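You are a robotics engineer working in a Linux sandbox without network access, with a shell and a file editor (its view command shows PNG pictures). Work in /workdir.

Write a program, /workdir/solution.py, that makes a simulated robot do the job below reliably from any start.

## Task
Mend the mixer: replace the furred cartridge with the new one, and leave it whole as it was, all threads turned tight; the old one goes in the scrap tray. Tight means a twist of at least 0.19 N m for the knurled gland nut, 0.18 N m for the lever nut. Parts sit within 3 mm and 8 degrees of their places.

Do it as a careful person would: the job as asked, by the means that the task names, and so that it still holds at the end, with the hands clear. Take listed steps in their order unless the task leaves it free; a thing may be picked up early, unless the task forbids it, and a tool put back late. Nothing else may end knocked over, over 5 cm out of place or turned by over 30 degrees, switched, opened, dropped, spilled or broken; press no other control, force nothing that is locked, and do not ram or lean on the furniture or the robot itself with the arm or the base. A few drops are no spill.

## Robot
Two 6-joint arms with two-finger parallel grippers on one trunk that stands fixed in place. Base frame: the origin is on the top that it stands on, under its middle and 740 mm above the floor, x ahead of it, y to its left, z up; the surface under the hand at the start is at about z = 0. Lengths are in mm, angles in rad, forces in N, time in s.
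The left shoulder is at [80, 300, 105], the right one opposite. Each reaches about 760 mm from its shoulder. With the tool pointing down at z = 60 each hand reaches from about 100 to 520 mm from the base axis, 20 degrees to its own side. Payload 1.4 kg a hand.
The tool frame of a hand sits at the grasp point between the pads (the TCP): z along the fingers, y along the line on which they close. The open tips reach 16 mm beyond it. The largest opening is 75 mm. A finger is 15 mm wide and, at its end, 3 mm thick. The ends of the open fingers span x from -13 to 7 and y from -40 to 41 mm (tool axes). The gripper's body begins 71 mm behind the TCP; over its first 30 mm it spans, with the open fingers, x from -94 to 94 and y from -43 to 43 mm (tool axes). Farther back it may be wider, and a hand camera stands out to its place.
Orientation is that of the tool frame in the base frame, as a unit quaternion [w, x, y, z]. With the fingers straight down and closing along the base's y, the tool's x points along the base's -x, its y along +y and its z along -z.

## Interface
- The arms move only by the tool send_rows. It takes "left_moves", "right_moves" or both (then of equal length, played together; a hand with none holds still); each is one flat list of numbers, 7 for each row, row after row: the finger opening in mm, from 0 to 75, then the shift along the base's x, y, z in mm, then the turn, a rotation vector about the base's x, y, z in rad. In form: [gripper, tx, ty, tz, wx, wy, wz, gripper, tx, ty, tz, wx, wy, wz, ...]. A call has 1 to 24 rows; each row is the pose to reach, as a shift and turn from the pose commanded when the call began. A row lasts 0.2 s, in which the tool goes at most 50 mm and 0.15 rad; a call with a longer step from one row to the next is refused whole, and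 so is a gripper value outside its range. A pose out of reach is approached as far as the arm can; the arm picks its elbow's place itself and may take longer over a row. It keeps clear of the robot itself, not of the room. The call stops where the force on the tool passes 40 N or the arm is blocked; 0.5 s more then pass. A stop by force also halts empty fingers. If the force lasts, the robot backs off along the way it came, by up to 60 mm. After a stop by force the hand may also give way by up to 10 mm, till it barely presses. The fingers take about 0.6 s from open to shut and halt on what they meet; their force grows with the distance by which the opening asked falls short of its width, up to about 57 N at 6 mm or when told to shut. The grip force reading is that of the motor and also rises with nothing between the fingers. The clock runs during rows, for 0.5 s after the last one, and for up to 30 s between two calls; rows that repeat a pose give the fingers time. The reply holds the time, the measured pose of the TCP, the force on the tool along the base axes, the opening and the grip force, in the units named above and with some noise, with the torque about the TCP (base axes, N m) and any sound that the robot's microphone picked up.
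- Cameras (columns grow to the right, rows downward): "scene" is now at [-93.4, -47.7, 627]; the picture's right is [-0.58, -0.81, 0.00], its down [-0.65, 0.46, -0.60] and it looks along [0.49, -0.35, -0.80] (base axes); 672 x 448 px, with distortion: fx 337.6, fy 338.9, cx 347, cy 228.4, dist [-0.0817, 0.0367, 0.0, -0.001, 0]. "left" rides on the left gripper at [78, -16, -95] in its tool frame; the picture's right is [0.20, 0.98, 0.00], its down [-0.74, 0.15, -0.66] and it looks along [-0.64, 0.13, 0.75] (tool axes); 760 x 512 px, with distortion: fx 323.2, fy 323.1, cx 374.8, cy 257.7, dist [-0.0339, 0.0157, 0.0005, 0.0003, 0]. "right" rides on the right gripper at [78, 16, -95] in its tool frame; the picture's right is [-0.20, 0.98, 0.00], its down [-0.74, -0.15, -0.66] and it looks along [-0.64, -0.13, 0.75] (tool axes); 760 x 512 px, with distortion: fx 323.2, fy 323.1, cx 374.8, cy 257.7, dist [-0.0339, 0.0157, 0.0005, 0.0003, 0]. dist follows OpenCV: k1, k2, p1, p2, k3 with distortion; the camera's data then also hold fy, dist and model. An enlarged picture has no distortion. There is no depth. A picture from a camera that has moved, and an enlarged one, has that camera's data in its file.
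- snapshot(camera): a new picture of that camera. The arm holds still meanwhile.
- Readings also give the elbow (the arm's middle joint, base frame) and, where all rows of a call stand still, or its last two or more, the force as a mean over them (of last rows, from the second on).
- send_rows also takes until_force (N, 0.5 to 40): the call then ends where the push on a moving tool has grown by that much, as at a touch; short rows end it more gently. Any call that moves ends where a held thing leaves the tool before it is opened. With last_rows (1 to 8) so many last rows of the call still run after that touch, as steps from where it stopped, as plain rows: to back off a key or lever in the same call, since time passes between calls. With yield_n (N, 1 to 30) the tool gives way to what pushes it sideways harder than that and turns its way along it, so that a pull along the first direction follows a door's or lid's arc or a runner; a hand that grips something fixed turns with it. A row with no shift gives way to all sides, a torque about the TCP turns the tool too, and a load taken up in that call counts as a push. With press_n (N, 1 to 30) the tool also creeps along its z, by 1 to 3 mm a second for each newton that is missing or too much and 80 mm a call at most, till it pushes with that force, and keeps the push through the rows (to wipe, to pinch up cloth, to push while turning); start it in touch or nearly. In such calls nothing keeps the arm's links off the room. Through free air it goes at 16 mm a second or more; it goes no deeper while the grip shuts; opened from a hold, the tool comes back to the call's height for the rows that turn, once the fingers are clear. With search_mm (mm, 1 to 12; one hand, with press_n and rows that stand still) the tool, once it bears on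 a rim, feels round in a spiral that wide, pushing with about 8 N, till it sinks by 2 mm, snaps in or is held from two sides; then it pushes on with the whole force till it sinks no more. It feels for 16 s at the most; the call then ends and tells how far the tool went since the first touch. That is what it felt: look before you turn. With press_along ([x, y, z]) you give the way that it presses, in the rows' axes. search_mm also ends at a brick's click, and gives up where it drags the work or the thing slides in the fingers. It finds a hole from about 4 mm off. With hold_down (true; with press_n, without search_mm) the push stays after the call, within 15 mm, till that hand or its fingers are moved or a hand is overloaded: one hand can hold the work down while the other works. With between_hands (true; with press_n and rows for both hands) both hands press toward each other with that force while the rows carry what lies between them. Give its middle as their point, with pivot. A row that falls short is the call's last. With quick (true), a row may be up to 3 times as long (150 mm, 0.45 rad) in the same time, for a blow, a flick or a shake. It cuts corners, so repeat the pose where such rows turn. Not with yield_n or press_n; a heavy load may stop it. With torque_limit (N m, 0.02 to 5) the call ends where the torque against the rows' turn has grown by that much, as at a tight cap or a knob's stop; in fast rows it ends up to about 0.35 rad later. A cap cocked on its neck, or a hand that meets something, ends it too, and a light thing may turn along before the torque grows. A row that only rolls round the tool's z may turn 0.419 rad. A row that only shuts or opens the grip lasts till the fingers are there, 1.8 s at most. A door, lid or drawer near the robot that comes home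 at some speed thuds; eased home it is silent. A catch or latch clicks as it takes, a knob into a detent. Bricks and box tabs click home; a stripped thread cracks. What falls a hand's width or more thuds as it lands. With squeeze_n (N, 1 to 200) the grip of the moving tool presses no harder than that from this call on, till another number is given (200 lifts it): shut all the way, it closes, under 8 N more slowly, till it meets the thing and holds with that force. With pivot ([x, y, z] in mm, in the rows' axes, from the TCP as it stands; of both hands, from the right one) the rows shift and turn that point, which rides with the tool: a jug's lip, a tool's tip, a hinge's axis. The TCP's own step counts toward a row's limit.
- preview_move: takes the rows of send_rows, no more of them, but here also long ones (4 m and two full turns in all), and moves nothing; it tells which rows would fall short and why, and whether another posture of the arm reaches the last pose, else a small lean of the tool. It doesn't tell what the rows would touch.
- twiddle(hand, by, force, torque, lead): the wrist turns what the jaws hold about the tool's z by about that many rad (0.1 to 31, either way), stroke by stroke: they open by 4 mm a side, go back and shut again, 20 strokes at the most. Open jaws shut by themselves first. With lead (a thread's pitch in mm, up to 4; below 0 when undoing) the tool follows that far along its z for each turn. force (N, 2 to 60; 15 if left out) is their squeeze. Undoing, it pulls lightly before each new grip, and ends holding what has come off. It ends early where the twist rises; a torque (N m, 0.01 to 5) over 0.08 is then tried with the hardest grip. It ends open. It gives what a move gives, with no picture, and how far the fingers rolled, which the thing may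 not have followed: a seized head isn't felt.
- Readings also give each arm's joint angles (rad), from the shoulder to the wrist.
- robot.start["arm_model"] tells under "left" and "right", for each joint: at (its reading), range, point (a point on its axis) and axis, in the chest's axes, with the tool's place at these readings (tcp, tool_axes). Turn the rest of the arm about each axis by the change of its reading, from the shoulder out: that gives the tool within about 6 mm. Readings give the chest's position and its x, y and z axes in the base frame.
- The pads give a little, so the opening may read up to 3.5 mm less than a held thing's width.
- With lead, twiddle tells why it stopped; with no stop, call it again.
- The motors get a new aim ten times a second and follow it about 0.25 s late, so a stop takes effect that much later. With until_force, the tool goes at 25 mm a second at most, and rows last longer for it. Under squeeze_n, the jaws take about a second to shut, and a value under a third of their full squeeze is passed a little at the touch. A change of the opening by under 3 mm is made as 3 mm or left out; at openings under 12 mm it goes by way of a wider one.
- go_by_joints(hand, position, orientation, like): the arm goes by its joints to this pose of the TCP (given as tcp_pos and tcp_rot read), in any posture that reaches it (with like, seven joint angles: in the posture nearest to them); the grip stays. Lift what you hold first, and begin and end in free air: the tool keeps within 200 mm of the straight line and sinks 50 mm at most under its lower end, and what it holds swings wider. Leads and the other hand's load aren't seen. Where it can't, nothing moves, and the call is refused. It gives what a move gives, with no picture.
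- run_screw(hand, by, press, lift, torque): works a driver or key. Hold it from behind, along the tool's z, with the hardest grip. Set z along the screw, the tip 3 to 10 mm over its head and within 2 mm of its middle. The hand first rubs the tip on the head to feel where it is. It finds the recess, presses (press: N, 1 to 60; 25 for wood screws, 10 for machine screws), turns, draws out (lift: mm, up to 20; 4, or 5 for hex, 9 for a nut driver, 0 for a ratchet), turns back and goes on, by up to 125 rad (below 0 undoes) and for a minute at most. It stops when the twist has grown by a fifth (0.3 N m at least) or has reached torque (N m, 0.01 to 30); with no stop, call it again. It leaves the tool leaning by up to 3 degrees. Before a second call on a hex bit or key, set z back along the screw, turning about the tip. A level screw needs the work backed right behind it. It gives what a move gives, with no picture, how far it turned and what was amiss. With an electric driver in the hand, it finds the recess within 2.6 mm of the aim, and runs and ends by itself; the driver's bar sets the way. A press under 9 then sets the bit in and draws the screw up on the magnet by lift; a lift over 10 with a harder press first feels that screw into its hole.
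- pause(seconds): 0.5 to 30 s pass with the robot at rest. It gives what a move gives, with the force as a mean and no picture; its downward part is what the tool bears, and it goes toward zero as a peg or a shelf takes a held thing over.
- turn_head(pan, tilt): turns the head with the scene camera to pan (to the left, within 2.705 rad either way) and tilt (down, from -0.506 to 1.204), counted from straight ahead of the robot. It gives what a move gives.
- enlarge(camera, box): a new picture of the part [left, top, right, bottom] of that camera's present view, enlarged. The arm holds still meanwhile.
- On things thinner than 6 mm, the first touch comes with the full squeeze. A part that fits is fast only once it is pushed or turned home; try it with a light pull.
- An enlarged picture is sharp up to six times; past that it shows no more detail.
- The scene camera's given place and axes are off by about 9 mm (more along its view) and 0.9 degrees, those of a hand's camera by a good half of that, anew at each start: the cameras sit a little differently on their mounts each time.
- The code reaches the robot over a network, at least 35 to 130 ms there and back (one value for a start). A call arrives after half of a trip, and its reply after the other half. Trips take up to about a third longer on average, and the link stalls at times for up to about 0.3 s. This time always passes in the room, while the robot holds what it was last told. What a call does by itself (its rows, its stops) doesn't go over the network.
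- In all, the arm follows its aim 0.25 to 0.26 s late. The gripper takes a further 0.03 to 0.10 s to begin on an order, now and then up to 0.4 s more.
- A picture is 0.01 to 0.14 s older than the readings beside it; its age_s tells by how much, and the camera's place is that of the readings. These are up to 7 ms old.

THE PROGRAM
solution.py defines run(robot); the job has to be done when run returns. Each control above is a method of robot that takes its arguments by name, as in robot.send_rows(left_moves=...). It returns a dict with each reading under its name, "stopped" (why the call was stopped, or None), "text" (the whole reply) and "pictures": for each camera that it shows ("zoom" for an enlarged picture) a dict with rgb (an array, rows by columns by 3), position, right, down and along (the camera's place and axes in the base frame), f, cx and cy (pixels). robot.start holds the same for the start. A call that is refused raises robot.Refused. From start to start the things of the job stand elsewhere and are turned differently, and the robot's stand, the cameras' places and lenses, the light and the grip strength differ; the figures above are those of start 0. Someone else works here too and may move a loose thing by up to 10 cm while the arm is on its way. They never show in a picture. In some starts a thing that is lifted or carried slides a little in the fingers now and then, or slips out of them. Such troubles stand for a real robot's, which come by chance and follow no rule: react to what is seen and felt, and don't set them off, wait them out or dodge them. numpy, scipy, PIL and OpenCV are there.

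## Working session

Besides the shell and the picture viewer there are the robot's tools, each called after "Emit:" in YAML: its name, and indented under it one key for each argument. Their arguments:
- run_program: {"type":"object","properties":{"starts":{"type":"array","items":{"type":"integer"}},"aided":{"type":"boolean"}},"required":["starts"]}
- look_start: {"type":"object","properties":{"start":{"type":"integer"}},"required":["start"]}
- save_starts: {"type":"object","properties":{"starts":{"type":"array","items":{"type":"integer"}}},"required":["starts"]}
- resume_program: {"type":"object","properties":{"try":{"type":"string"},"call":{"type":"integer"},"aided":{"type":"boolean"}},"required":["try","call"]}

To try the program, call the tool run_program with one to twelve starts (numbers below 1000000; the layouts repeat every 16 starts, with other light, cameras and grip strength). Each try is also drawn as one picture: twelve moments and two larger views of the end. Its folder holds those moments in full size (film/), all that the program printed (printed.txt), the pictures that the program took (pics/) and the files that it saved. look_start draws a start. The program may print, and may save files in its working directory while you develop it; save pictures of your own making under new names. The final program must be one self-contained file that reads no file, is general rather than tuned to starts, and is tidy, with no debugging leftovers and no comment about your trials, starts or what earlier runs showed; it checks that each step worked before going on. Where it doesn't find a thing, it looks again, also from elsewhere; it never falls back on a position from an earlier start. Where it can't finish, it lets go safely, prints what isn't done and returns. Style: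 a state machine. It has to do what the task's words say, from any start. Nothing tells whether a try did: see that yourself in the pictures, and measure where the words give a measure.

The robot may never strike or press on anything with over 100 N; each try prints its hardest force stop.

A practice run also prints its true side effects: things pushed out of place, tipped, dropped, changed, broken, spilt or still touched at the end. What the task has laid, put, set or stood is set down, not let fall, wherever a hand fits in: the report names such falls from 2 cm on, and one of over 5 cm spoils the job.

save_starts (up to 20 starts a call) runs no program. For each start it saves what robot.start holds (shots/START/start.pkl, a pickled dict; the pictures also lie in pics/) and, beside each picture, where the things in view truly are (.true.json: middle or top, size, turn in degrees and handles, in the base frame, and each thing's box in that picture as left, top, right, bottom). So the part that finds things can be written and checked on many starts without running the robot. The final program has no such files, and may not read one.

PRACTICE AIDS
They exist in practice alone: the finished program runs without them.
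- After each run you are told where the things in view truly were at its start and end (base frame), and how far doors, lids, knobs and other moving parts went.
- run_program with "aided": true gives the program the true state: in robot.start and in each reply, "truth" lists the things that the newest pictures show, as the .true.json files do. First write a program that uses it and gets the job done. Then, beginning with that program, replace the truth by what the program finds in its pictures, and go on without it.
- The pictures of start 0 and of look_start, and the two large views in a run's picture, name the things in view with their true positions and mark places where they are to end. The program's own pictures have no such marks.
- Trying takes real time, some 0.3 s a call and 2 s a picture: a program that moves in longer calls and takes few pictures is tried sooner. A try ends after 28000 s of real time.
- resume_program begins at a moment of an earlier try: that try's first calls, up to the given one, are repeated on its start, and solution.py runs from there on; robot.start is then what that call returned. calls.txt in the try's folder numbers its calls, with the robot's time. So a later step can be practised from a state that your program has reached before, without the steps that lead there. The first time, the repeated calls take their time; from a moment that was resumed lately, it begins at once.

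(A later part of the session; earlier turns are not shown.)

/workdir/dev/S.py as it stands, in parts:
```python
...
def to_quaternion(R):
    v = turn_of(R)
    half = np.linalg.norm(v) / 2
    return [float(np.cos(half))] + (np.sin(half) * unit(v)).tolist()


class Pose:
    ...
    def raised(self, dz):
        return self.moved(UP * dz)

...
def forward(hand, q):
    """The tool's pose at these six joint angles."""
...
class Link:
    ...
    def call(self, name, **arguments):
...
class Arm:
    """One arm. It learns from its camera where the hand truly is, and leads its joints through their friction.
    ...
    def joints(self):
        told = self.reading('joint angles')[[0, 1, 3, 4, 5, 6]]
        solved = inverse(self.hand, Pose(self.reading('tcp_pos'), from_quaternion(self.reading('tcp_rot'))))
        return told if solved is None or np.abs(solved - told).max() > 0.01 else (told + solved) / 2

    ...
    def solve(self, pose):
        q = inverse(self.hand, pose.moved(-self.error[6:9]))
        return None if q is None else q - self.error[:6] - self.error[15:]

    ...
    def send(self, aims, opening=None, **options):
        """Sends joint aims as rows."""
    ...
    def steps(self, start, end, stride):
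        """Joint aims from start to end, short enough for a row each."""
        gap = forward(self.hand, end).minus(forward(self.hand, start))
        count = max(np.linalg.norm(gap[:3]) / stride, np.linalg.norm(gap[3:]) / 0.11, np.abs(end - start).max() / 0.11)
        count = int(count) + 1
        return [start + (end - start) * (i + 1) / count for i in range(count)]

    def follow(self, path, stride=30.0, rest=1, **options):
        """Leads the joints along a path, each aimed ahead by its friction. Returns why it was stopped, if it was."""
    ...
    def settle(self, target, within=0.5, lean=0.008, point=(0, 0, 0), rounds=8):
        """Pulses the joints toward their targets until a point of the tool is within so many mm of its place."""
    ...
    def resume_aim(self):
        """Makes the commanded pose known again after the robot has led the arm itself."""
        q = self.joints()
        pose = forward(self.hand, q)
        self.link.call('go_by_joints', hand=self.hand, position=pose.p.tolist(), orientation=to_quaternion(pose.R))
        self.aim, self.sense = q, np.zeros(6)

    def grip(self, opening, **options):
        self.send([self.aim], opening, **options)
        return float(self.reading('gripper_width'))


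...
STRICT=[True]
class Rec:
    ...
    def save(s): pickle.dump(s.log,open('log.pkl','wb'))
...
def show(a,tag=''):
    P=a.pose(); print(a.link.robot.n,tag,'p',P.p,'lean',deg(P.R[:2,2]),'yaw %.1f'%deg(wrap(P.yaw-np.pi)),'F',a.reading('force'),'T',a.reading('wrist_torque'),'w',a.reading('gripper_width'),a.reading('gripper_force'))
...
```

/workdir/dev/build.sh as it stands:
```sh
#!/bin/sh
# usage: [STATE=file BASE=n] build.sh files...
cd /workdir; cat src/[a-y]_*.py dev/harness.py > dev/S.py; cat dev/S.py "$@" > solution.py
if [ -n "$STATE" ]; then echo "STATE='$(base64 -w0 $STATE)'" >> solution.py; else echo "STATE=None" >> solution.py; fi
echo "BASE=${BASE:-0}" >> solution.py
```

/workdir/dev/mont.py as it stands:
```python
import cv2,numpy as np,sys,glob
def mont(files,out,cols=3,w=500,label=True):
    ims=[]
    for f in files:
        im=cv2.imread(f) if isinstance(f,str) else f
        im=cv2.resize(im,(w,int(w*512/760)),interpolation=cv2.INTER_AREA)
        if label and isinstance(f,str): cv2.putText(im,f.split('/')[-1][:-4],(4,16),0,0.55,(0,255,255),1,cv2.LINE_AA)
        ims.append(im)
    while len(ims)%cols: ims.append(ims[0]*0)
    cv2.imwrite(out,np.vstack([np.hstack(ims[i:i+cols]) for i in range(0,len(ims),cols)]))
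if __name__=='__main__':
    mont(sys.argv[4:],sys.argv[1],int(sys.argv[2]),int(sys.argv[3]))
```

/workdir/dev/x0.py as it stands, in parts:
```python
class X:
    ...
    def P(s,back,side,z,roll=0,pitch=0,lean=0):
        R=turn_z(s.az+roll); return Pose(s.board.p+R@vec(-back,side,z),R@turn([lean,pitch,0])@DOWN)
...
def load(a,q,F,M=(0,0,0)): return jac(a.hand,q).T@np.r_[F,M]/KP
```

View /tmp/m.png

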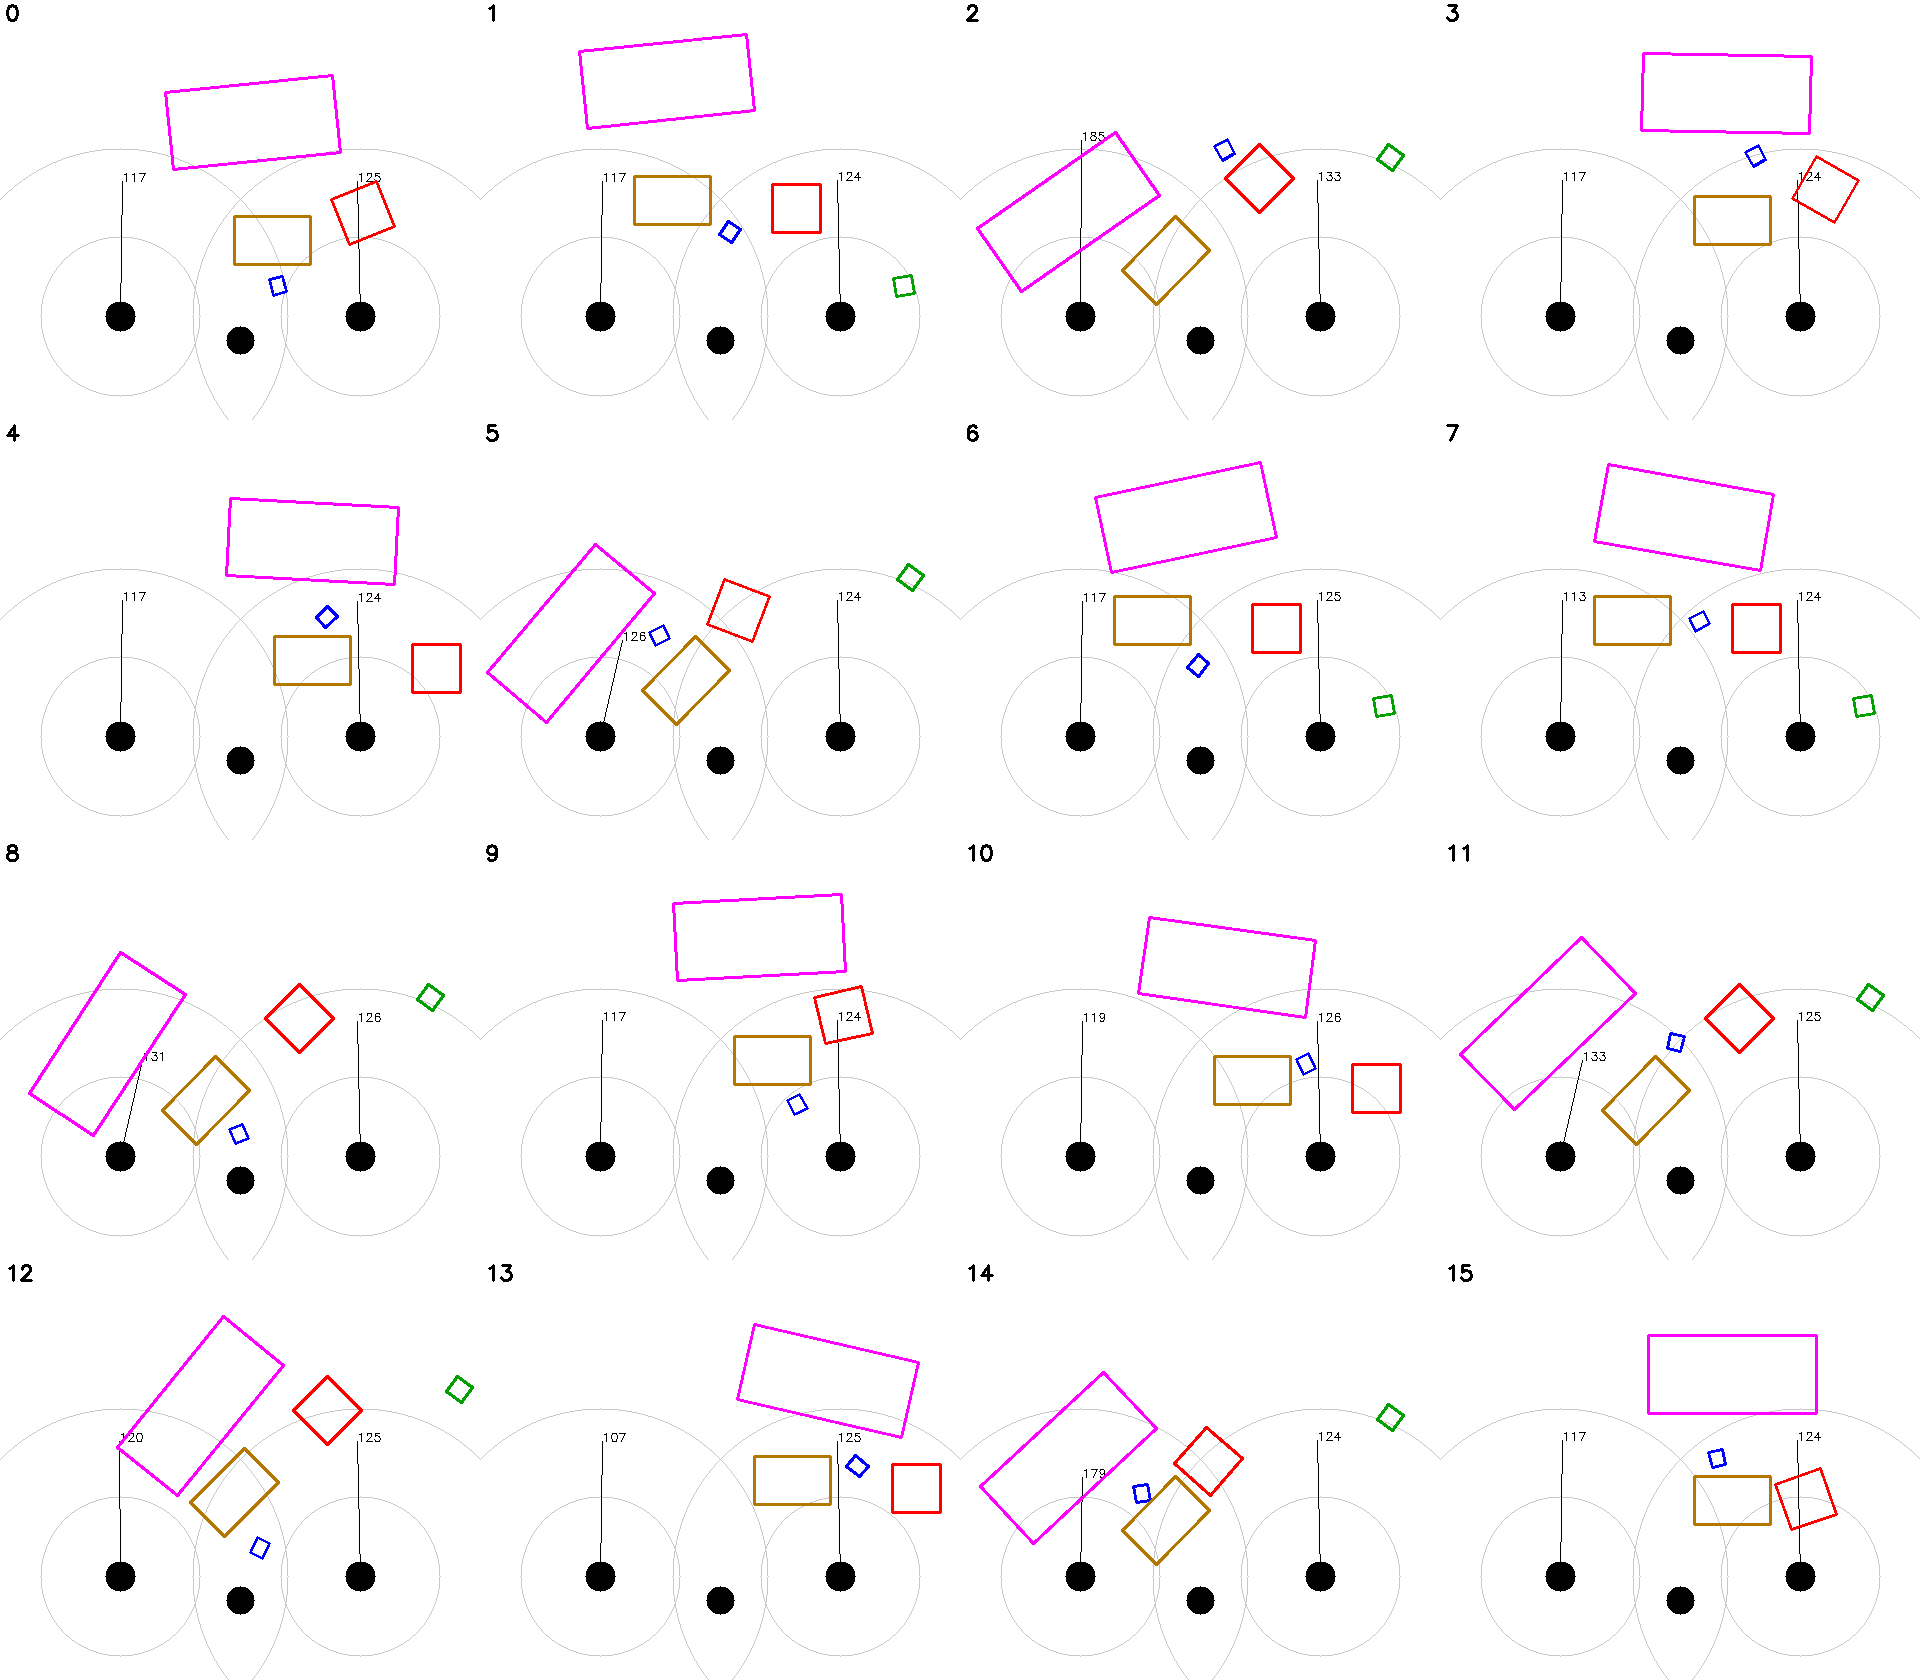

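```bash
cd /workdir && python3 - <<'EOF'
import pickle,numpy as np
for k in (0,2,5,8,11,12,13,14):
    st=pickle.load(open(f'shots/{k}/start.pkl','rb'))
    print(k,st['left_tcp_pos'],st['left_joint angles'],st['right_tcp_pos'],st['head pan, tilt'],np.round(st['pictures']['scene']['position']))
EOF
ls shots/2/pics; python3 -c "
import json;j=json.load(open('/workdir/shots/2/pics/000_scene.true.json'));print([t for t in (j if isinstance(j,list) else j['things']) if t['name']=='leaflet'])"; python3 dev/mont.py /tmp/m.png 3 660 shots/{2,5,12,14,1,4}/pics/000_scene.png
```

```text
0 [396.7, 294.0, 117.7] [0.01, 0.431, 0.0, 1.328, 1.388, 1.56, 0.014] [397.4, -294.1, 125.0] [-0.621, 0.923] [-93. -48. 627.]
2 [500.0, 296.4, 185.1] [0.003, 0.368, 0.0, 1.187, 1.066, 1.564, 0.012] [398.1, -293.4, 133.8] [-0.098, 0.84] [-73.  -9. 634.]
5 [298.5, 243.2, 126.8] [0.192, 0.065, 0.0, 1.754, 1.328, 1.56, 0.19] [398.3, -293.6, 124.9] [-0.127, 1.002] [-84. -10. 621.]
8 [299.1, 243.1, 131.3] [0.194, 0.063, 0.0, 1.737, 1.344, 1.56, 0.188] [397.4, -293.6, 126.0] [0.038, 1.058] [-88.   3. 617.]
11 [298.7, 243.5, 133.5] [0.192, 0.065, 0.0, 1.728, 1.353, 1.559, 0.187] [397.8, -293.8, 125.7] [-0.136, 1.054] [-88. -10. 617.]
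12 [397.4, 300.9, 120.3] [0.0, 0.422, 0.0, 1.328, 1.384, 1.581, 0.014] [397.4, -294.0, 125.0] [0.017, 1.005] [-84.   1. 621.]
13 [397.4, 293.2, 107.4] [0.012, 0.435, 0.0, 1.367, 1.347, 1.559, 0.012] [396.9, -294.6, 125.4] [-0.586, 0.822] [-86. -49. 636.]
14 [306.7, 294.2, 179.0] [0.016, -0.372, 0.0, 1.944, 1.065, 1.564, 0.017] [398.4, -294.0, 124.8] [-0.014, 1.038] [-86.  -1. 618.]
000_left.json
000_left.png
000_left.true.json
000_right.json
000_right.png
000_right.true.json
000_scene.json
000_scene.png
000_scene.true.json
[{'name': 'leaflet', 'centre': [320.0, 329.0, 133.0], 'size': [420.0, 193.0, 265.0], 'yaw': -55.0, 'tilt': 0, 'foot_top_z': [0.0, 265.0], 'box': [3, 167, 290, 379]}]
```

View /tmp/m.png

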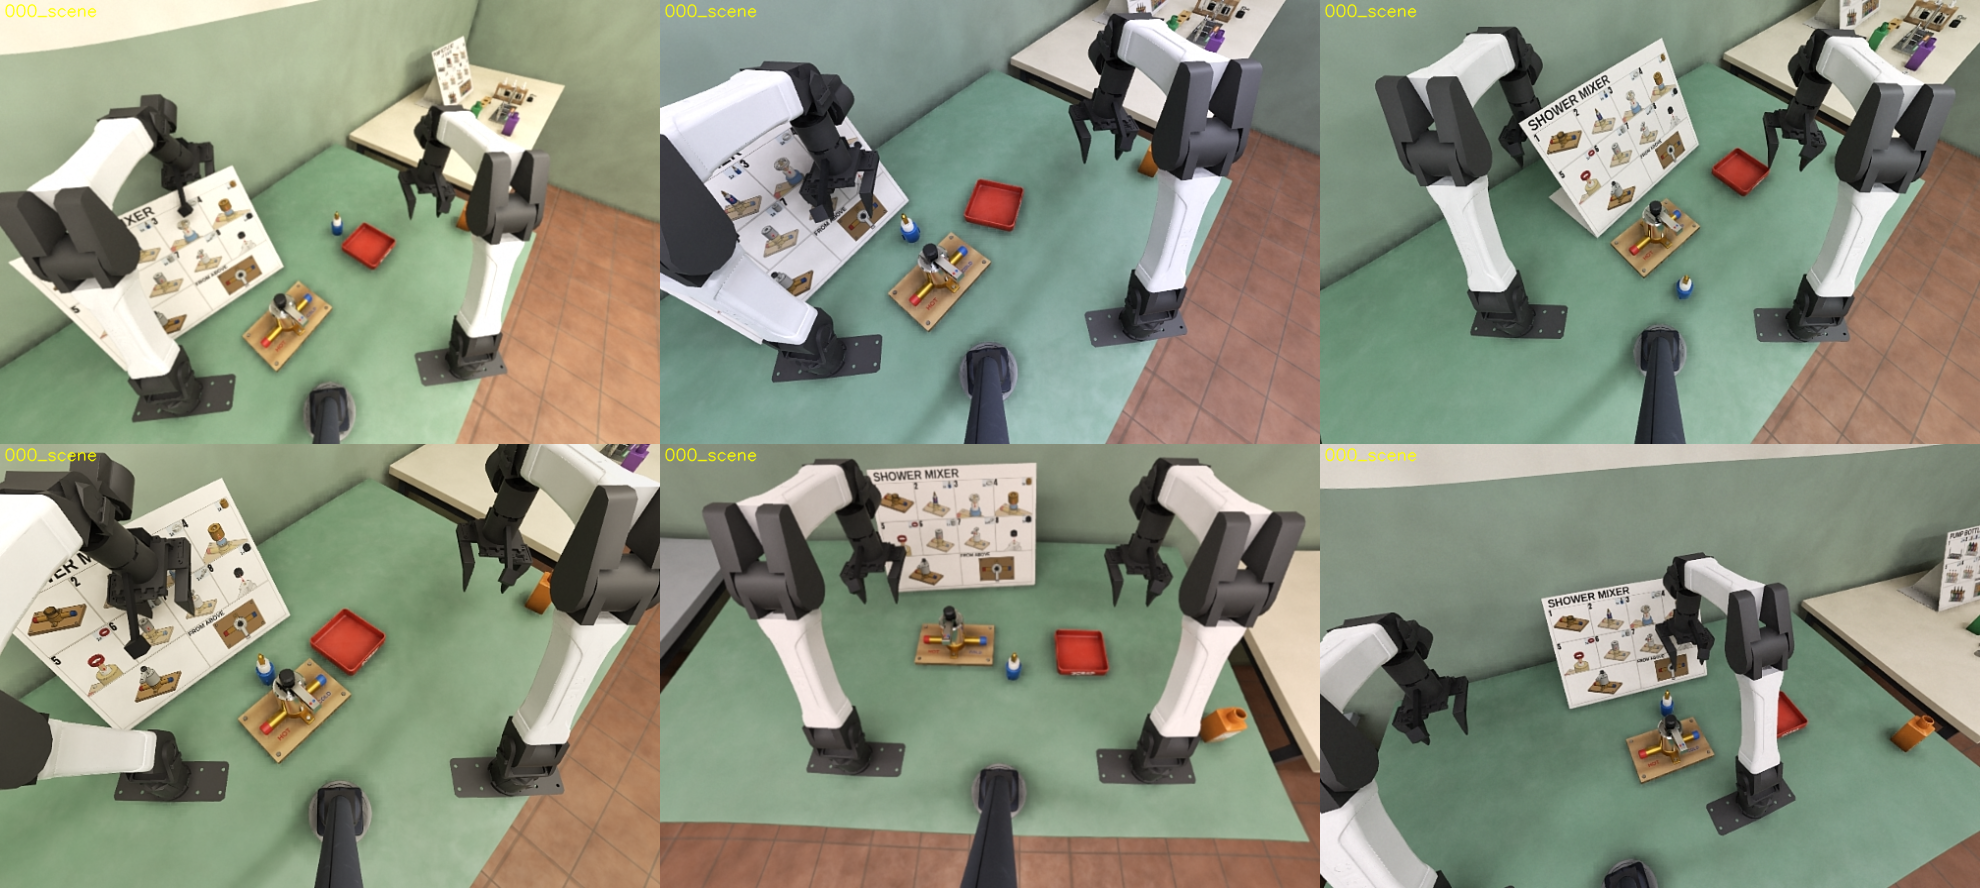

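```bash
cd /workdir && cat > dev/e13.py <<'EOF'
def run(robot):
    STRICT[0]=False
    x=X(robot,None); a=x.a=Arm(x.link,'right'); t0=time.time()
    q0=a.solve(x.T(300,-330,175,0,-.3)); a.follow([q0],rest=3); a.settle(q0)
    def res(tag): print(tag,(a.aim-a.joints())*1000,x.link.now['clock'])
    for j in (3,4,5):
        for n,st,quick in((1,.1,False),(4,.1,False),(2,.2,True)):
            for s in(-1,1):
                e=np.eye(6)[j]*s*st; a.send([a.aim+e*(i+1) for i in range(n)],quick=quick); r1=(a.aim-a.joints())[j]*1000
                a.send([a.aim]*3); print(j,n,st,s,'%.1f -> %.1f'%(r1,(a.aim-a.joints())[j]*1000))
    a.follow([q0],rest=3); res('home')
    for k in range(2):
        q=q0+[.1,.05,-.05,.05,.1,.3]*np.array(1-2*k); P=forward('right',q)
        x.link.call('go_by_joints',hand='right',position=P.p.tolist(),orientation=to_quaternion(P.R)); a.aim=q; res('gbj'); a.send([q]*3); res('hold')
        for s in(1,-1):
            a.send(a.steps(a.aim,q+s*.05,30)+[q+s*.05]*4); res('step%d'%s)
    a.follow([q0],rest=3); res('home')
    a.resume_aim(); res('resume'); a.send([a.aim]*3); res('hold')
    for s in(1,-1):
        a.send(a.steps(a.aim,q0+s*.05,30)+[q0+s*.05]*4); res('step%d'%s)
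    T=x.T(300,-400,14,0); a.follow([a.solve(T.raised(30))],rest=2); a.grip(30)
    a.follow([a.solve(T.raised(30-i*4)) for i in range(14)],until_force=6); a.aim=a.joints(); show(a); a.send([a.aim]*3); res('after stop'); show(a)
    a.follow([q0],rest=3); res('home')
    for s in(1,-1):
        a.send(a.steps(a.aim,q0+s*.05,30)+[q0+s*.05]*4); res('step%d'%s)
    print('real',time.time()-t0); x.robot.save()
EOF
dev/build.sh dev/x0.py dev/e13.py
```

```text
(no output)
```

Emit:
run_program:
  starts: [0,1,6,7]
  aided: true

```text
start 0: the program ran to its end; ended at 88 s after 63 calls; force stops 0; side effects: none; picture: runs/023_start0/film.png
truly, at the start (base frame, mm): new cartridge middle [136.0, -95.0, 45.0], turned -165.0 degrees; chrome sleeve middle [250.0, -80.0, 69.0], turned -90.0 degrees; mixer lever middle [222.0, -80.0, 108.0], turned -90.0 degrees; lever nut middle [250.0, -80.0, 124.0], turned -90.0 degrees; scrap tray top [318.0, -307.0, 4.0], turned 112.0 degrees; scrap tray middle [318.0, -307.0, 13.0], turned 112.0 degrees; leaflet middle [544.0, -32.0, 133.0], turned -84.0 degrees
truly, at the end (base frame, mm): new cartridge middle [136.0, -95.0, 45.0], turned -165.0 degrees; chrome sleeve middle [250.0, -80.0, 69.0], turned -90.0 degrees; mixer lever middle [222.0, -80.0, 108.0], turned -90.0 degrees; lever nut middle [250.0, -80.0, 124.0], turned -90.0 degrees; scrap tray top [318.0, -307.0, 4.0], turned 112.0 degrees; scrap tray middle [318.0, -307.0, 13.0], turned 112.0 degrees; leaflet middle [544.0, -32.0, 133.0], turned -84.0 degrees
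3 1 0.1 -1 -35.7 -> -14.6
3 1 0.1 1 28.6 -> 6.6
3 4 0.1 -1 -49.1 -> -16.9
3 4 0.1 1 36.6 -> 3.9
3 2 0.2 -1 -72.5 -> -21.9
3 2 0.2 1 33.6 -> 7.1
4 1 0.1 -1 -34.9 -> -16.9
4 1 0.1 1 22.4 -> 14.2
4 4 0.1 -1 -45.6 -> -19.3
4 4 0.1 1 42.1 -> 11.2
4 2 0.2 -1 -71.6 -> -19.8
4 2 0.2 1 67.4 -> 16.4
5 1 0.1 -1 -25.0 -> -10.7
5 1 0.1 1 28.4 -> 8.3
5 4 0.1 -1 -40.3 -> -13.6
5 4 0.1 1 38.8 -> 8.0
5 2 0.2 -1 -66.5 -> -13.6
5 2 0.2 1 63.5 -> 11.7
home [ -2.57  11.59  14.5  -11.07  14.89  12.62] 53.4
   [44] go_by_joints None []
gbj [  9.16  12.62 -23.71  21.12  29.45  61.14] 54.4
hold [  7.11  12.75 -17.86  11.37  15.07  10.2 ] 55.7
step1 [ 4.37 11.89 13.62 10.29 11.29  8.33] 57.5
step-1 [ -3.47 -15.54  -5.36 -11.32 -12.59  -6.9 ] 59.6
   [48] go_by_joints None []
gbj [ -8.03 -21.56  18.96 -24.06 -37.22 -83.07] 60.6
hold [ -6.08 -17.35  18.93 -16.01 -14.49 -10.92] 61.9
step1 [ 7.28  7.55 15.48  5.53 12.14 10.75] 63.8
step-1 [  3.    -5.92 -17.6  -18.97  -7.86  -1.56] 65.8
home [ 10.53  14.99 -25.83  15.32  15.69  14.67] 67.9
   [53] go_by_joints None []
resume [ 0.8  -0.17  0.34 -0.31  2.07 -0.37] 68.8
hold [ 0.8  -0.17  0.34 -0.31  2.07 -0.37] 70.0
step1 [-0.01 14.41  8.79  9.45  9.11  5.84] 71.9
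step-1 [ -7.07 -12.48 -15.61 -12.9  -15.71  -6.26] 73.9
   [59] stopped in row 6 (right hand): the force on the tool changed by as much as was asked; the commanded pose now lies on the row's line, as far along as the tool got
59  p [ 299.77 -399.47   39.98] lean [ 0.13 -0.03] yaw 0.1 F [0.4 0.  1.9] T [ 0.02 -0.01 -0.02] w 30.5 0.1
after stop [ 2.25  0.21  0.19 -2.69  1.61  1.75] 81.5
60  p [ 299.1  -399.64   40.16] lean [0.03 0.1 ] yaw 0.1 F [-1.1  1.5 -0.2] T [-0.04 -0.01 -0.07] w 30.5 0.0
home [ 18.64 -12.9  -13.94  -7.02   9.99  27.53] 83.9
step1 [16.29  7.94 15.2  -6.52 31.44 21.14] 85.8
step-1 [  6.31 -11.86 -14.54 -33.32   7.83   9.25] 87.9
real 40.532334089279175

start 1: the program ran to its end; ended at 82 s after 61 calls; force stops 0; side effects: none; picture: runs/023_start1/film.png
truly, at the start (base frame, mm): new cartridge middle [270.0, -25.0, 45.0], turned 147.0 degrees; chrome sleeve middle [350.0, 120.0, 69.0], turned -90.0 degrees; mixer lever middle [322.0, 120.0, 108.0], turned -90.0 degrees; lever nut middle [350.0, 120.0, 124.0], turned -90.0 degrees; scrap tray top [330.0, -190.0, 4.0], turned -90.0 degrees; scrap tray middle [330.0, -190.0, 13.0], turned -90.0 degrees; leaflet middle [647.0, 132.0, 133.0], turned -84.0 degrees; body wash bottle middle [135.0, -460.0, 52.0], turned -81.0 degrees
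truly, at the end (base frame, mm): new cartridge middle [270.0, -25.0, 45.0], turned 147.0 degrees; chrome sleeve middle [350.0, 120.0, 69.0], turned -90.0 degrees; mixer lever middle [322.0, 120.0, 108.0], turned -90.0 degrees; lever nut middle [350.0, 120.0, 124.0], turned -90.0 degrees; scrap tray top [330.0, -190.0, 4.0], turned -90.0 degrees; scrap tray middle [330.0, -190.0, 13.0], turned -90.0 degrees; leaflet middle [647.0, 132.0, 133.0], turned -84.0 degrees
3 1 0.1 -1 -34.0 -> -20.5
3 1 0.1 1 27.9 -> 9.6
3 4 0.1 -1 -48.9 -> -21.0
3 4 0.1 1 37.9 -> 11.6
3 2 0.2 -1 -89.3 -> -38.9
3 2 0.2 1 53.9 -> 4.7
4 1 0.1 -1 -32.1 -> -6.6
4 1 0.1 1 28.9 -> 9.5
4 4 0.1 -1 -39.8 -> -13.6
4 4 0.1 1 37.5 -> 7.6
4 2 0.2 -1 -69.1 -> -15.4
4 2 0.2 1 59.4 -> 8.2
5 1 0.1 -1 -24.7 -> 1.0
5 1 0.1 1 34.7 -> 11.6
5 4 0.1 -1 -37.2 -> -7.8
5 4 0.1 1 41.8 -> 13.8
5 2 0.2 -1 -62.5 -> -5.0
5 2 0.2 1 67.8 -> 9.2
home [  7.12  14.24 -24.81  15.18  12.8   14.99] 48.0
   [42] go_by_joints None []
gbj [  8.06   9.71 -19.95  18.61  23.7   60.46] 48.9
hold [  4.91   9.6  -18.33  13.68   7.31   9.53] 50.1
step1 [ 2.43 10.58 15.9  10.1  10.06  7.52] 51.9
step-1 [ -8.26 -12.27 -13.69 -16.87 -12.23 -12.22] 53.9
   [46] go_by_joints None []
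gbj [ -9.38 -15.04  13.35 -22.53 -32.61 -84.63] 54.8
hold [ -5.99 -11.64  11.79 -13.36  -9.83 -10.35] 56.0
step1 [ 8.76  7.1  17.91  9.98  6.25 12.37] 57.8
step-1 [ -3.9   -7.9  -24.5  -11.2   -7.53  -8.52] 59.8
home [  5.74  13.41 -20.85  12.69   9.7   13.27] 61.8
   [51] go_by_joints None []
resume [ 1.32  0.07  0.35 -0.41  0.94  0.31] 62.6
hold [ 1.53  0.05  0.37 -0.42  1.01  0.52] 63.8
step1 [ 6.56  6.37 15.22 13.06  9.25  9.35] 65.5
step-1 [-13.6   -7.12 -21.64 -15.31 -14.13 -12.87] 67.5
   [57] stopped in row 11 (right hand): the force on the tool changed by as much as was asked; the commanded pose now lies on the row's line, as far along as the tool got
57  p [ 297.64 -397.56   15.34] lean [-0.33  0.43] yaw -0.3 F [-1.5  0.   1.4] T [ 0.   -0.07  0.02] w 30.6 0.1
after stop [-1.69  0.24  0.15 -0.38  0.01 -0.69] 75.7
58  p [ 297.79 -397.13   15.44] lean [-0.33  0.43] yaw -0.3 F [-1.1 -0.6  0.7] T [ 0.02 -0.05  0.02] w 30.4 0.0
home [ -0.28  -1.6  -27.65   7.61   0.33   2.08] 78.3
step1 [ 2.07  5.18 12.56  7.05 17.37  3.98] 80.1
step-1 [ -5.64 -13.47 -15.72 -18.53   0.38  -8.25] 82.0
real 39.83211302757263

start 6: the program ran to its end; ended at 82 s after 63 calls; force stops 0; side effects: none; picture: runs/023_start6/film.png
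truly, at the start (base frame, mm): new cartridge middle [236.0, 4.0, 45.0], turned 140.0 degrees; chrome sleeve middle [350.0, 120.0, 69.0], turned -90.0 degrees; mixer lever middle [322.0, 120.0, 108.0], turned -90.0 degrees; lever nut middle [350.0, 120.0, 124.0], turned -90.0 degrees; scrap tray top [330.0, -190.0, 4.0], turned -90.0 degrees; scrap tray middle [330.0, -190.0, 13.0], turned -90.0 degrees; body wash bottle middle [135.0, -460.0, 52.0], turned -81.0 degrees; leaflet middle [606.0, 35.0, 133.0], turned -78.0 degrees
truly, at the end (base frame, mm): new cartridge middle [236.0, 4.0, 45.0], turned 140.0 degrees; chrome sleeve middle [350.0, 120.0, 69.0], turned -90.0 degrees; mixer lever middle [322.0, 120.0, 108.0], turned -90.0 degrees; lever nut middle [350.0, 120.0, 124.0], turned -90.0 degrees; scrap tray top [330.0, -190.0, 4.0], turned -90.0 degrees; scrap tray middle [330.0, -190.0, 13.0], turned -90.0 degrees; body wash bottle middle [135.0, -460.0, 52.0], turned -81.0 degrees; leaflet middle [606.0, 35.0, 133.0], turned -78.0 degrees
3 1 0.1 -1 -42.4 -> -21.8
3 1 0.1 1 27.8 -> 8.6
3 4 0.1 -1 -48.2 -> -22.5
3 4 0.1 1 32.7 -> 2.1
3 2 0.2 -1 -72.2 -> -14.1
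3 2 0.2 1 60.7 -> 9.9
4 1 0.1 -1 -27.8 -> -15.6
4 1 0.1 1 30.8 -> 14.1
4 4 0.1 -1 -45.6 -> -16.1
4 4 0.1 1 39.3 -> 13.9
4 2 0.2 -1 -68.3 -> -16.0
4 2 0.2 1 67.4 -> 11.0
5 1 0.1 -1 -29.5 -> -5.8
5 1 0.1 1 33.1 -> 13.5
5 4 0.1 -1 -38.9 -> -8.1
5 4 0.1 1 36.7 -> 8.3
5 2 0.2 -1 -62.2 -> -11.5
5 2 0.2 1 41.8 -> 13.2
home [ 5.65 14.12  8.53 13.27  8.02 11.85] 48.8
   [44] go_by_joints None []
gbj [  9.44  13.29 -22.01  21.74  31.31  59.34] 49.6
hold [  5.54  13.46 -20.33  14.64  13.99  10.67] 50.7
step1 [ 5.65 11.6  12.57 10.32 13.5   8.5 ] 52.5
step-1 [ -4.1  -12.38  -8.79 -22.63 -12.48  -9.71] 54.4
   [48] go_by_joints None []
gbj [ -7.6  -13.2   11.9  -22.78 -36.16 -84.79] 55.4
hold [ -5.13 -10.07  11.89 -10.66 -15.39 -11.68] 56.5
step1 [ 2.93  6.21 13.19 13.25  9.86  3.41] 58.3
step-1 [ -7.16  -5.15 -21.56 -10.28 -18.23  -8.2 ] 60.2
home [  4.9   12.32 -21.54  14.03  12.19  10.75] 62.1
   [53] go_by_joints None []
resume [ 1.85  0.24 -0.18 -0.2   1.58 -0.32] 62.9
hold [ 1.85  0.24 -0.18 -0.2   1.58 -0.32] 64.1
step1 [ 3.71  6.66  9.9  16.02 11.23  4.94] 65.8
step-1 [ -7.63 -10.85 -12.44 -16.5  -16.9   -6.58] 67.8
   [59] stopped in row 11 (right hand): the force on the tool changed by as much as was asked; the commanded pose now lies on the row's line, as far along as the tool got
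59  p [ 298.63 -399.85   16.73] lean [-0.32  0.1 ] yaw -0.5 F [-1.8  0.7  1.6] T [-0.05 -0.01  0.03] w 29.7 0.0
after stop [ 1.62  0.41 -0.29 -0.12 -0.   -0.38] 75.5
60  p [ 298.38 -400.19   16.78] lean [-0.32  0.1 ] yaw -0.6 F [-0.2  0.6  0.6] T [-0.04 -0.03  0.03] w 29.7 0.1
home [ 14.47  -8.34 -18.02   3.61 -20.43   8.29] 78.0
step1 [ 8.05  8.39 12.    4.12 -0.07  0.72] 79.8
step-1 [ -3.01  -9.61 -14.54 -24.88 -24.12 -10.85] 81.7
real 38.68382143974304

start 7: the program ran to its end; ended at 82 s after 60 calls; force stops 0; side effects: none; picture: runs/023_start7/film.png
truly, at the start (base frame, mm): new cartridge middle [347.0, -49.0, 45.0], turned 117.0 degrees; chrome sleeve middle [350.0, 120.0, 69.0], turned -90.0 degrees; mixer lever middle [322.0, 120.0, 108.0], turned -90.0 degrees; lever nut middle [350.0, 120.0, 124.0], turned -90.0 degrees; scrap tray top [330.0, -190.0, 4.0], turned -90.0 degrees; scrap tray middle [330.0, -190.0, 13.0], turned -90.0 degrees; body wash bottle middle [135.0, -460.0, 52.0], turned -81.0 degrees; leaflet middle [606.0, -11.0, 133.0], turned -100.0 degrees
truly, at the end (base frame, mm): new cartridge middle [347.0, -49.0, 45.0], turned 117.0 degrees; chrome sleeve middle [350.0, 120.0, 69.0], turned -90.0 degrees; mixer lever middle [322.0, 120.0, 108.0], turned -90.0 degrees; lever nut middle [350.0, 120.0, 124.0], turned -90.0 degrees; scrap tray top [330.0, -190.0, 4.0], turned -90.0 degrees; scrap tray middle [330.0, -190.0, 13.0], turned -90.0 degrees; leaflet middle [606.0, -11.0, 133.0], turned -100.0 degrees
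3 1 0.1 -1 -37.6 -> -16.5
3 1 0.1 1 26.7 -> 10.2
3 4 0.1 -1 -48.1 -> -22.2
3 4 0.1 1 43.0 -> 16.5
3 2 0.2 -1 -58.7 -> -3.8
3 2 0.2 1 65.8 -> 14.3
4 1 0.1 -1 -23.5 -> -13.5
4 1 0.1 1 31.0 -> 8.9
4 4 0.1 -1 -40.8 -> -11.5
4 4 0.1 1 41.7 -> 11.4
4 2 0.2 -1 -64.6 -> -13.9
4 2 0.2 1 63.9 -> 15.3
5 1 0.1 -1 -23.1 -> -7.3
5 1 0.1 1 35.1 -> 14.5
5 4 0.1 -1 -27.2 -> -6.2
5 4 0.1 1 36.6 -> 7.2
5 2 0.2 -1 -63.5 -> -6.1
5 2 0.2 1 68.2 -> 12.0
home [  4.43 -14.16 -16.16  15.4   13.29  13.01] 47.8
   [41] go_by_joints None []
gbj [ 12.05  11.9  -22.52  20.63  29.55  59.51] 48.7
hold [  8.08  11.22 -19.77  12.75  14.14  12.27] 49.9
step1 [ 7.82  9.81 11.83 11.74 11.54  8.23] 51.7
step-1 [ -4.56  -9.43 -15.11 -16.24  -9.01  -7.32] 53.7
   [45] go_by_joints None []
gbj [ -5.53 -19.44  17.63 -26.86 -29.75 -79.57] 54.7
hold [ -4.88 -16.32  14.91 -14.77  -9.73  -8.04] 55.9
step1 [ 6.83 13.66 10.2  13.24 11.28 10.28] 57.8
step-1 [ -7.79  -6.63 -17.43 -13.79 -15.63 -13.61] 59.8
home [  1.92   7.53 -15.01   7.7    7.51   9.45] 61.8
   [50] go_by_joints None []
resume [ 1.16  0.09  0.34 -0.45  0.69  1.14] 62.6
hold [ 1.16  0.09  0.34 -0.45  0.69  2.14] 63.8
step1 [ 8.31  7.3  13.58 13.28  9.71  8.09] 65.6
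step-1 [ -4.67  -8.01 -19.15 -12.36  -9.01  -8.58] 67.6
   [56] stopped in row 11 (right hand): the force on the tool changed by as much as was asked; the commanded pose now lies on the row's line, as far along as the tool got
56  p [ 296.97 -398.19   16.38] lean [-0.5   0.44] yaw -0.2 F [-0.6  1.5  3.1] T [-0.11 -0.03  0.04] w 30.3 0.0
after stop [ 0.01  0.64 -0.57 -0.57 -0.    0.01] 75.6
57  p [ 296.7  -398.1    16.45] lean [-0.53  0.45] yaw -0.2 F [-1.2  0.7  0.2] T [-0.1  -0.03  0.  ] w 30.3 0.0
home [  9.21 -14.74 -10.68   2.99  -0.61  -0.28] 78.2
step1 [10.96  7.22 17.43  1.88 24.34  4.06] 80.0
step-1 [  1.36 -15.57  -4.01 -30.13   0.39 -13.34] 82.0
real 39.0719678401947
```

```bash
cd /workdir; cut -c1-220 runs/023_start0/printed.txt; ls -la --time-style=full-iso runs/023_start*/printed.txt
```

```text
3 1 0.1 -1 -35.7 -> -14.6
3 1 0.1 1 28.6 -> 6.6
3 4 0.1 -1 -49.1 -> -16.9
3 4 0.1 1 36.6 -> 3.9
3 2 0.2 -1 -72.5 -> -21.9
3 2 0.2 1 33.6 -> 7.1
4 1 0.1 -1 -34.9 -> -16.9
4 1 0.1 1 22.4 -> 14.2
4 4 0.1 -1 -45.6 -> -19.3
4 4 0.1 1 42.1 -> 11.2
4 2 0.2 -1 -71.6 -> -19.8
4 2 0.2 1 67.4 -> 16.4
5 1 0.1 -1 -25.0 -> -10.7
5 1 0.1 1 28.4 -> 8.3
5 4 0.1 -1 -40.3 -> -13.6
5 4 0.1 1 38.8 -> 8.0
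5 2 0.2 -1 -66.5 -> -13.6
5 2 0.2 1 63.5 -> 11.7
home [ -2.57  11.59  14.5  -11.07  14.89  12.62] 53.4
   [44] go_by_joints None []
gbj [  9.16  12.62 -23.71  21.12  29.45  61.14] 54.4
hold [  7.11  12.75 -17.86  11.37  15.07  10.2 ] 55.7
step1 [ 4.37 11.89 13.62 10.29 11.29  8.33] 57.5
step-1 [ -3.47 -15.54  -5.36 -11.32 -12.59  -6.9 ] 59.6
   [48] go_by_joints None []
gbj [ -8.03 -21.56  18.96 -24.06 -37.22 -83.07] 60.6
hold [ -6.08 -17.35  18.93 -16.01 -14.49 -10.92] 61.9
step1 [ 7.28  7.55 15.48  5.53 12.14 10.75] 63.8
step-1 [  3.    -5.92 -17.6  -18.97  -7.86  -1.56] 65.8
home [ 10.53  14.99 -25.83  15.32  15.69  14.67] 67.9
   [53] go_by_joints None []
resume [ 0.8  -0.17  0.34 -0.31  2.07 -0.37] 68.8
hold [ 0.8  -0.17  0.34 -0.31  2.07 -0.37] 70.0
step1 [-0.01 14.41  8.79  9.45  9.11  5.84] 71.9
step-1 [ -7.07 -12.48 -15.61 -12.9  -15.71  -6.26] 73.9
   [59] stopped in row 6 (right hand): the force on the tool changed by as much as was asked; the commanded pose now lies on the row's line, as far along as the tool got
59  p [ 299.77 -399.47   39.98] lean [ 0.13 -0.03] yaw 0.1 F [0.4 0.  1.9] T [ 0.02 -0.01 -0.02] w 30.5 0.1
after stop [ 2.25  0.21  0.19 -2.69  1.61  1.75] 81.5
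60  p [ 299.1  -399.64   40.16] lean [0.03 0.1 ] yaw 0.1 F [-1.1  1.5 -0.2] T [-0.04 -0.01 -0.07] w 30.5 0.0
home [ 18.64 -12.9  -13.94  -7.02   9.99  27.53] 83.9
step1 [16.29  7.94 15.2  -6.52 31.44 21.14] 85.8
step-1 [  6.31 -11.86 -14.54 -33.32   7.83   9.25] 87.9
real 40.532334089279175
-rw-r--r-- 1 agent agent 1882 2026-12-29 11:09:13.644474585 +0000 runs/023_start0/printed.txt
-rw-r--r-- 1 agent agent 1883 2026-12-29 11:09:12.370753624 +0000 runs/023_start1/printed.txt
-rw-r--r-- 1 agent agent 1882 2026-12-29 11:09:12.575246790 +0000 runs/023_start6/printed.txt
-rw-r--r-- 1 agent agent 1887 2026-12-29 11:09:12.790559034 +0000 runs/023_start7/printed.txt
```

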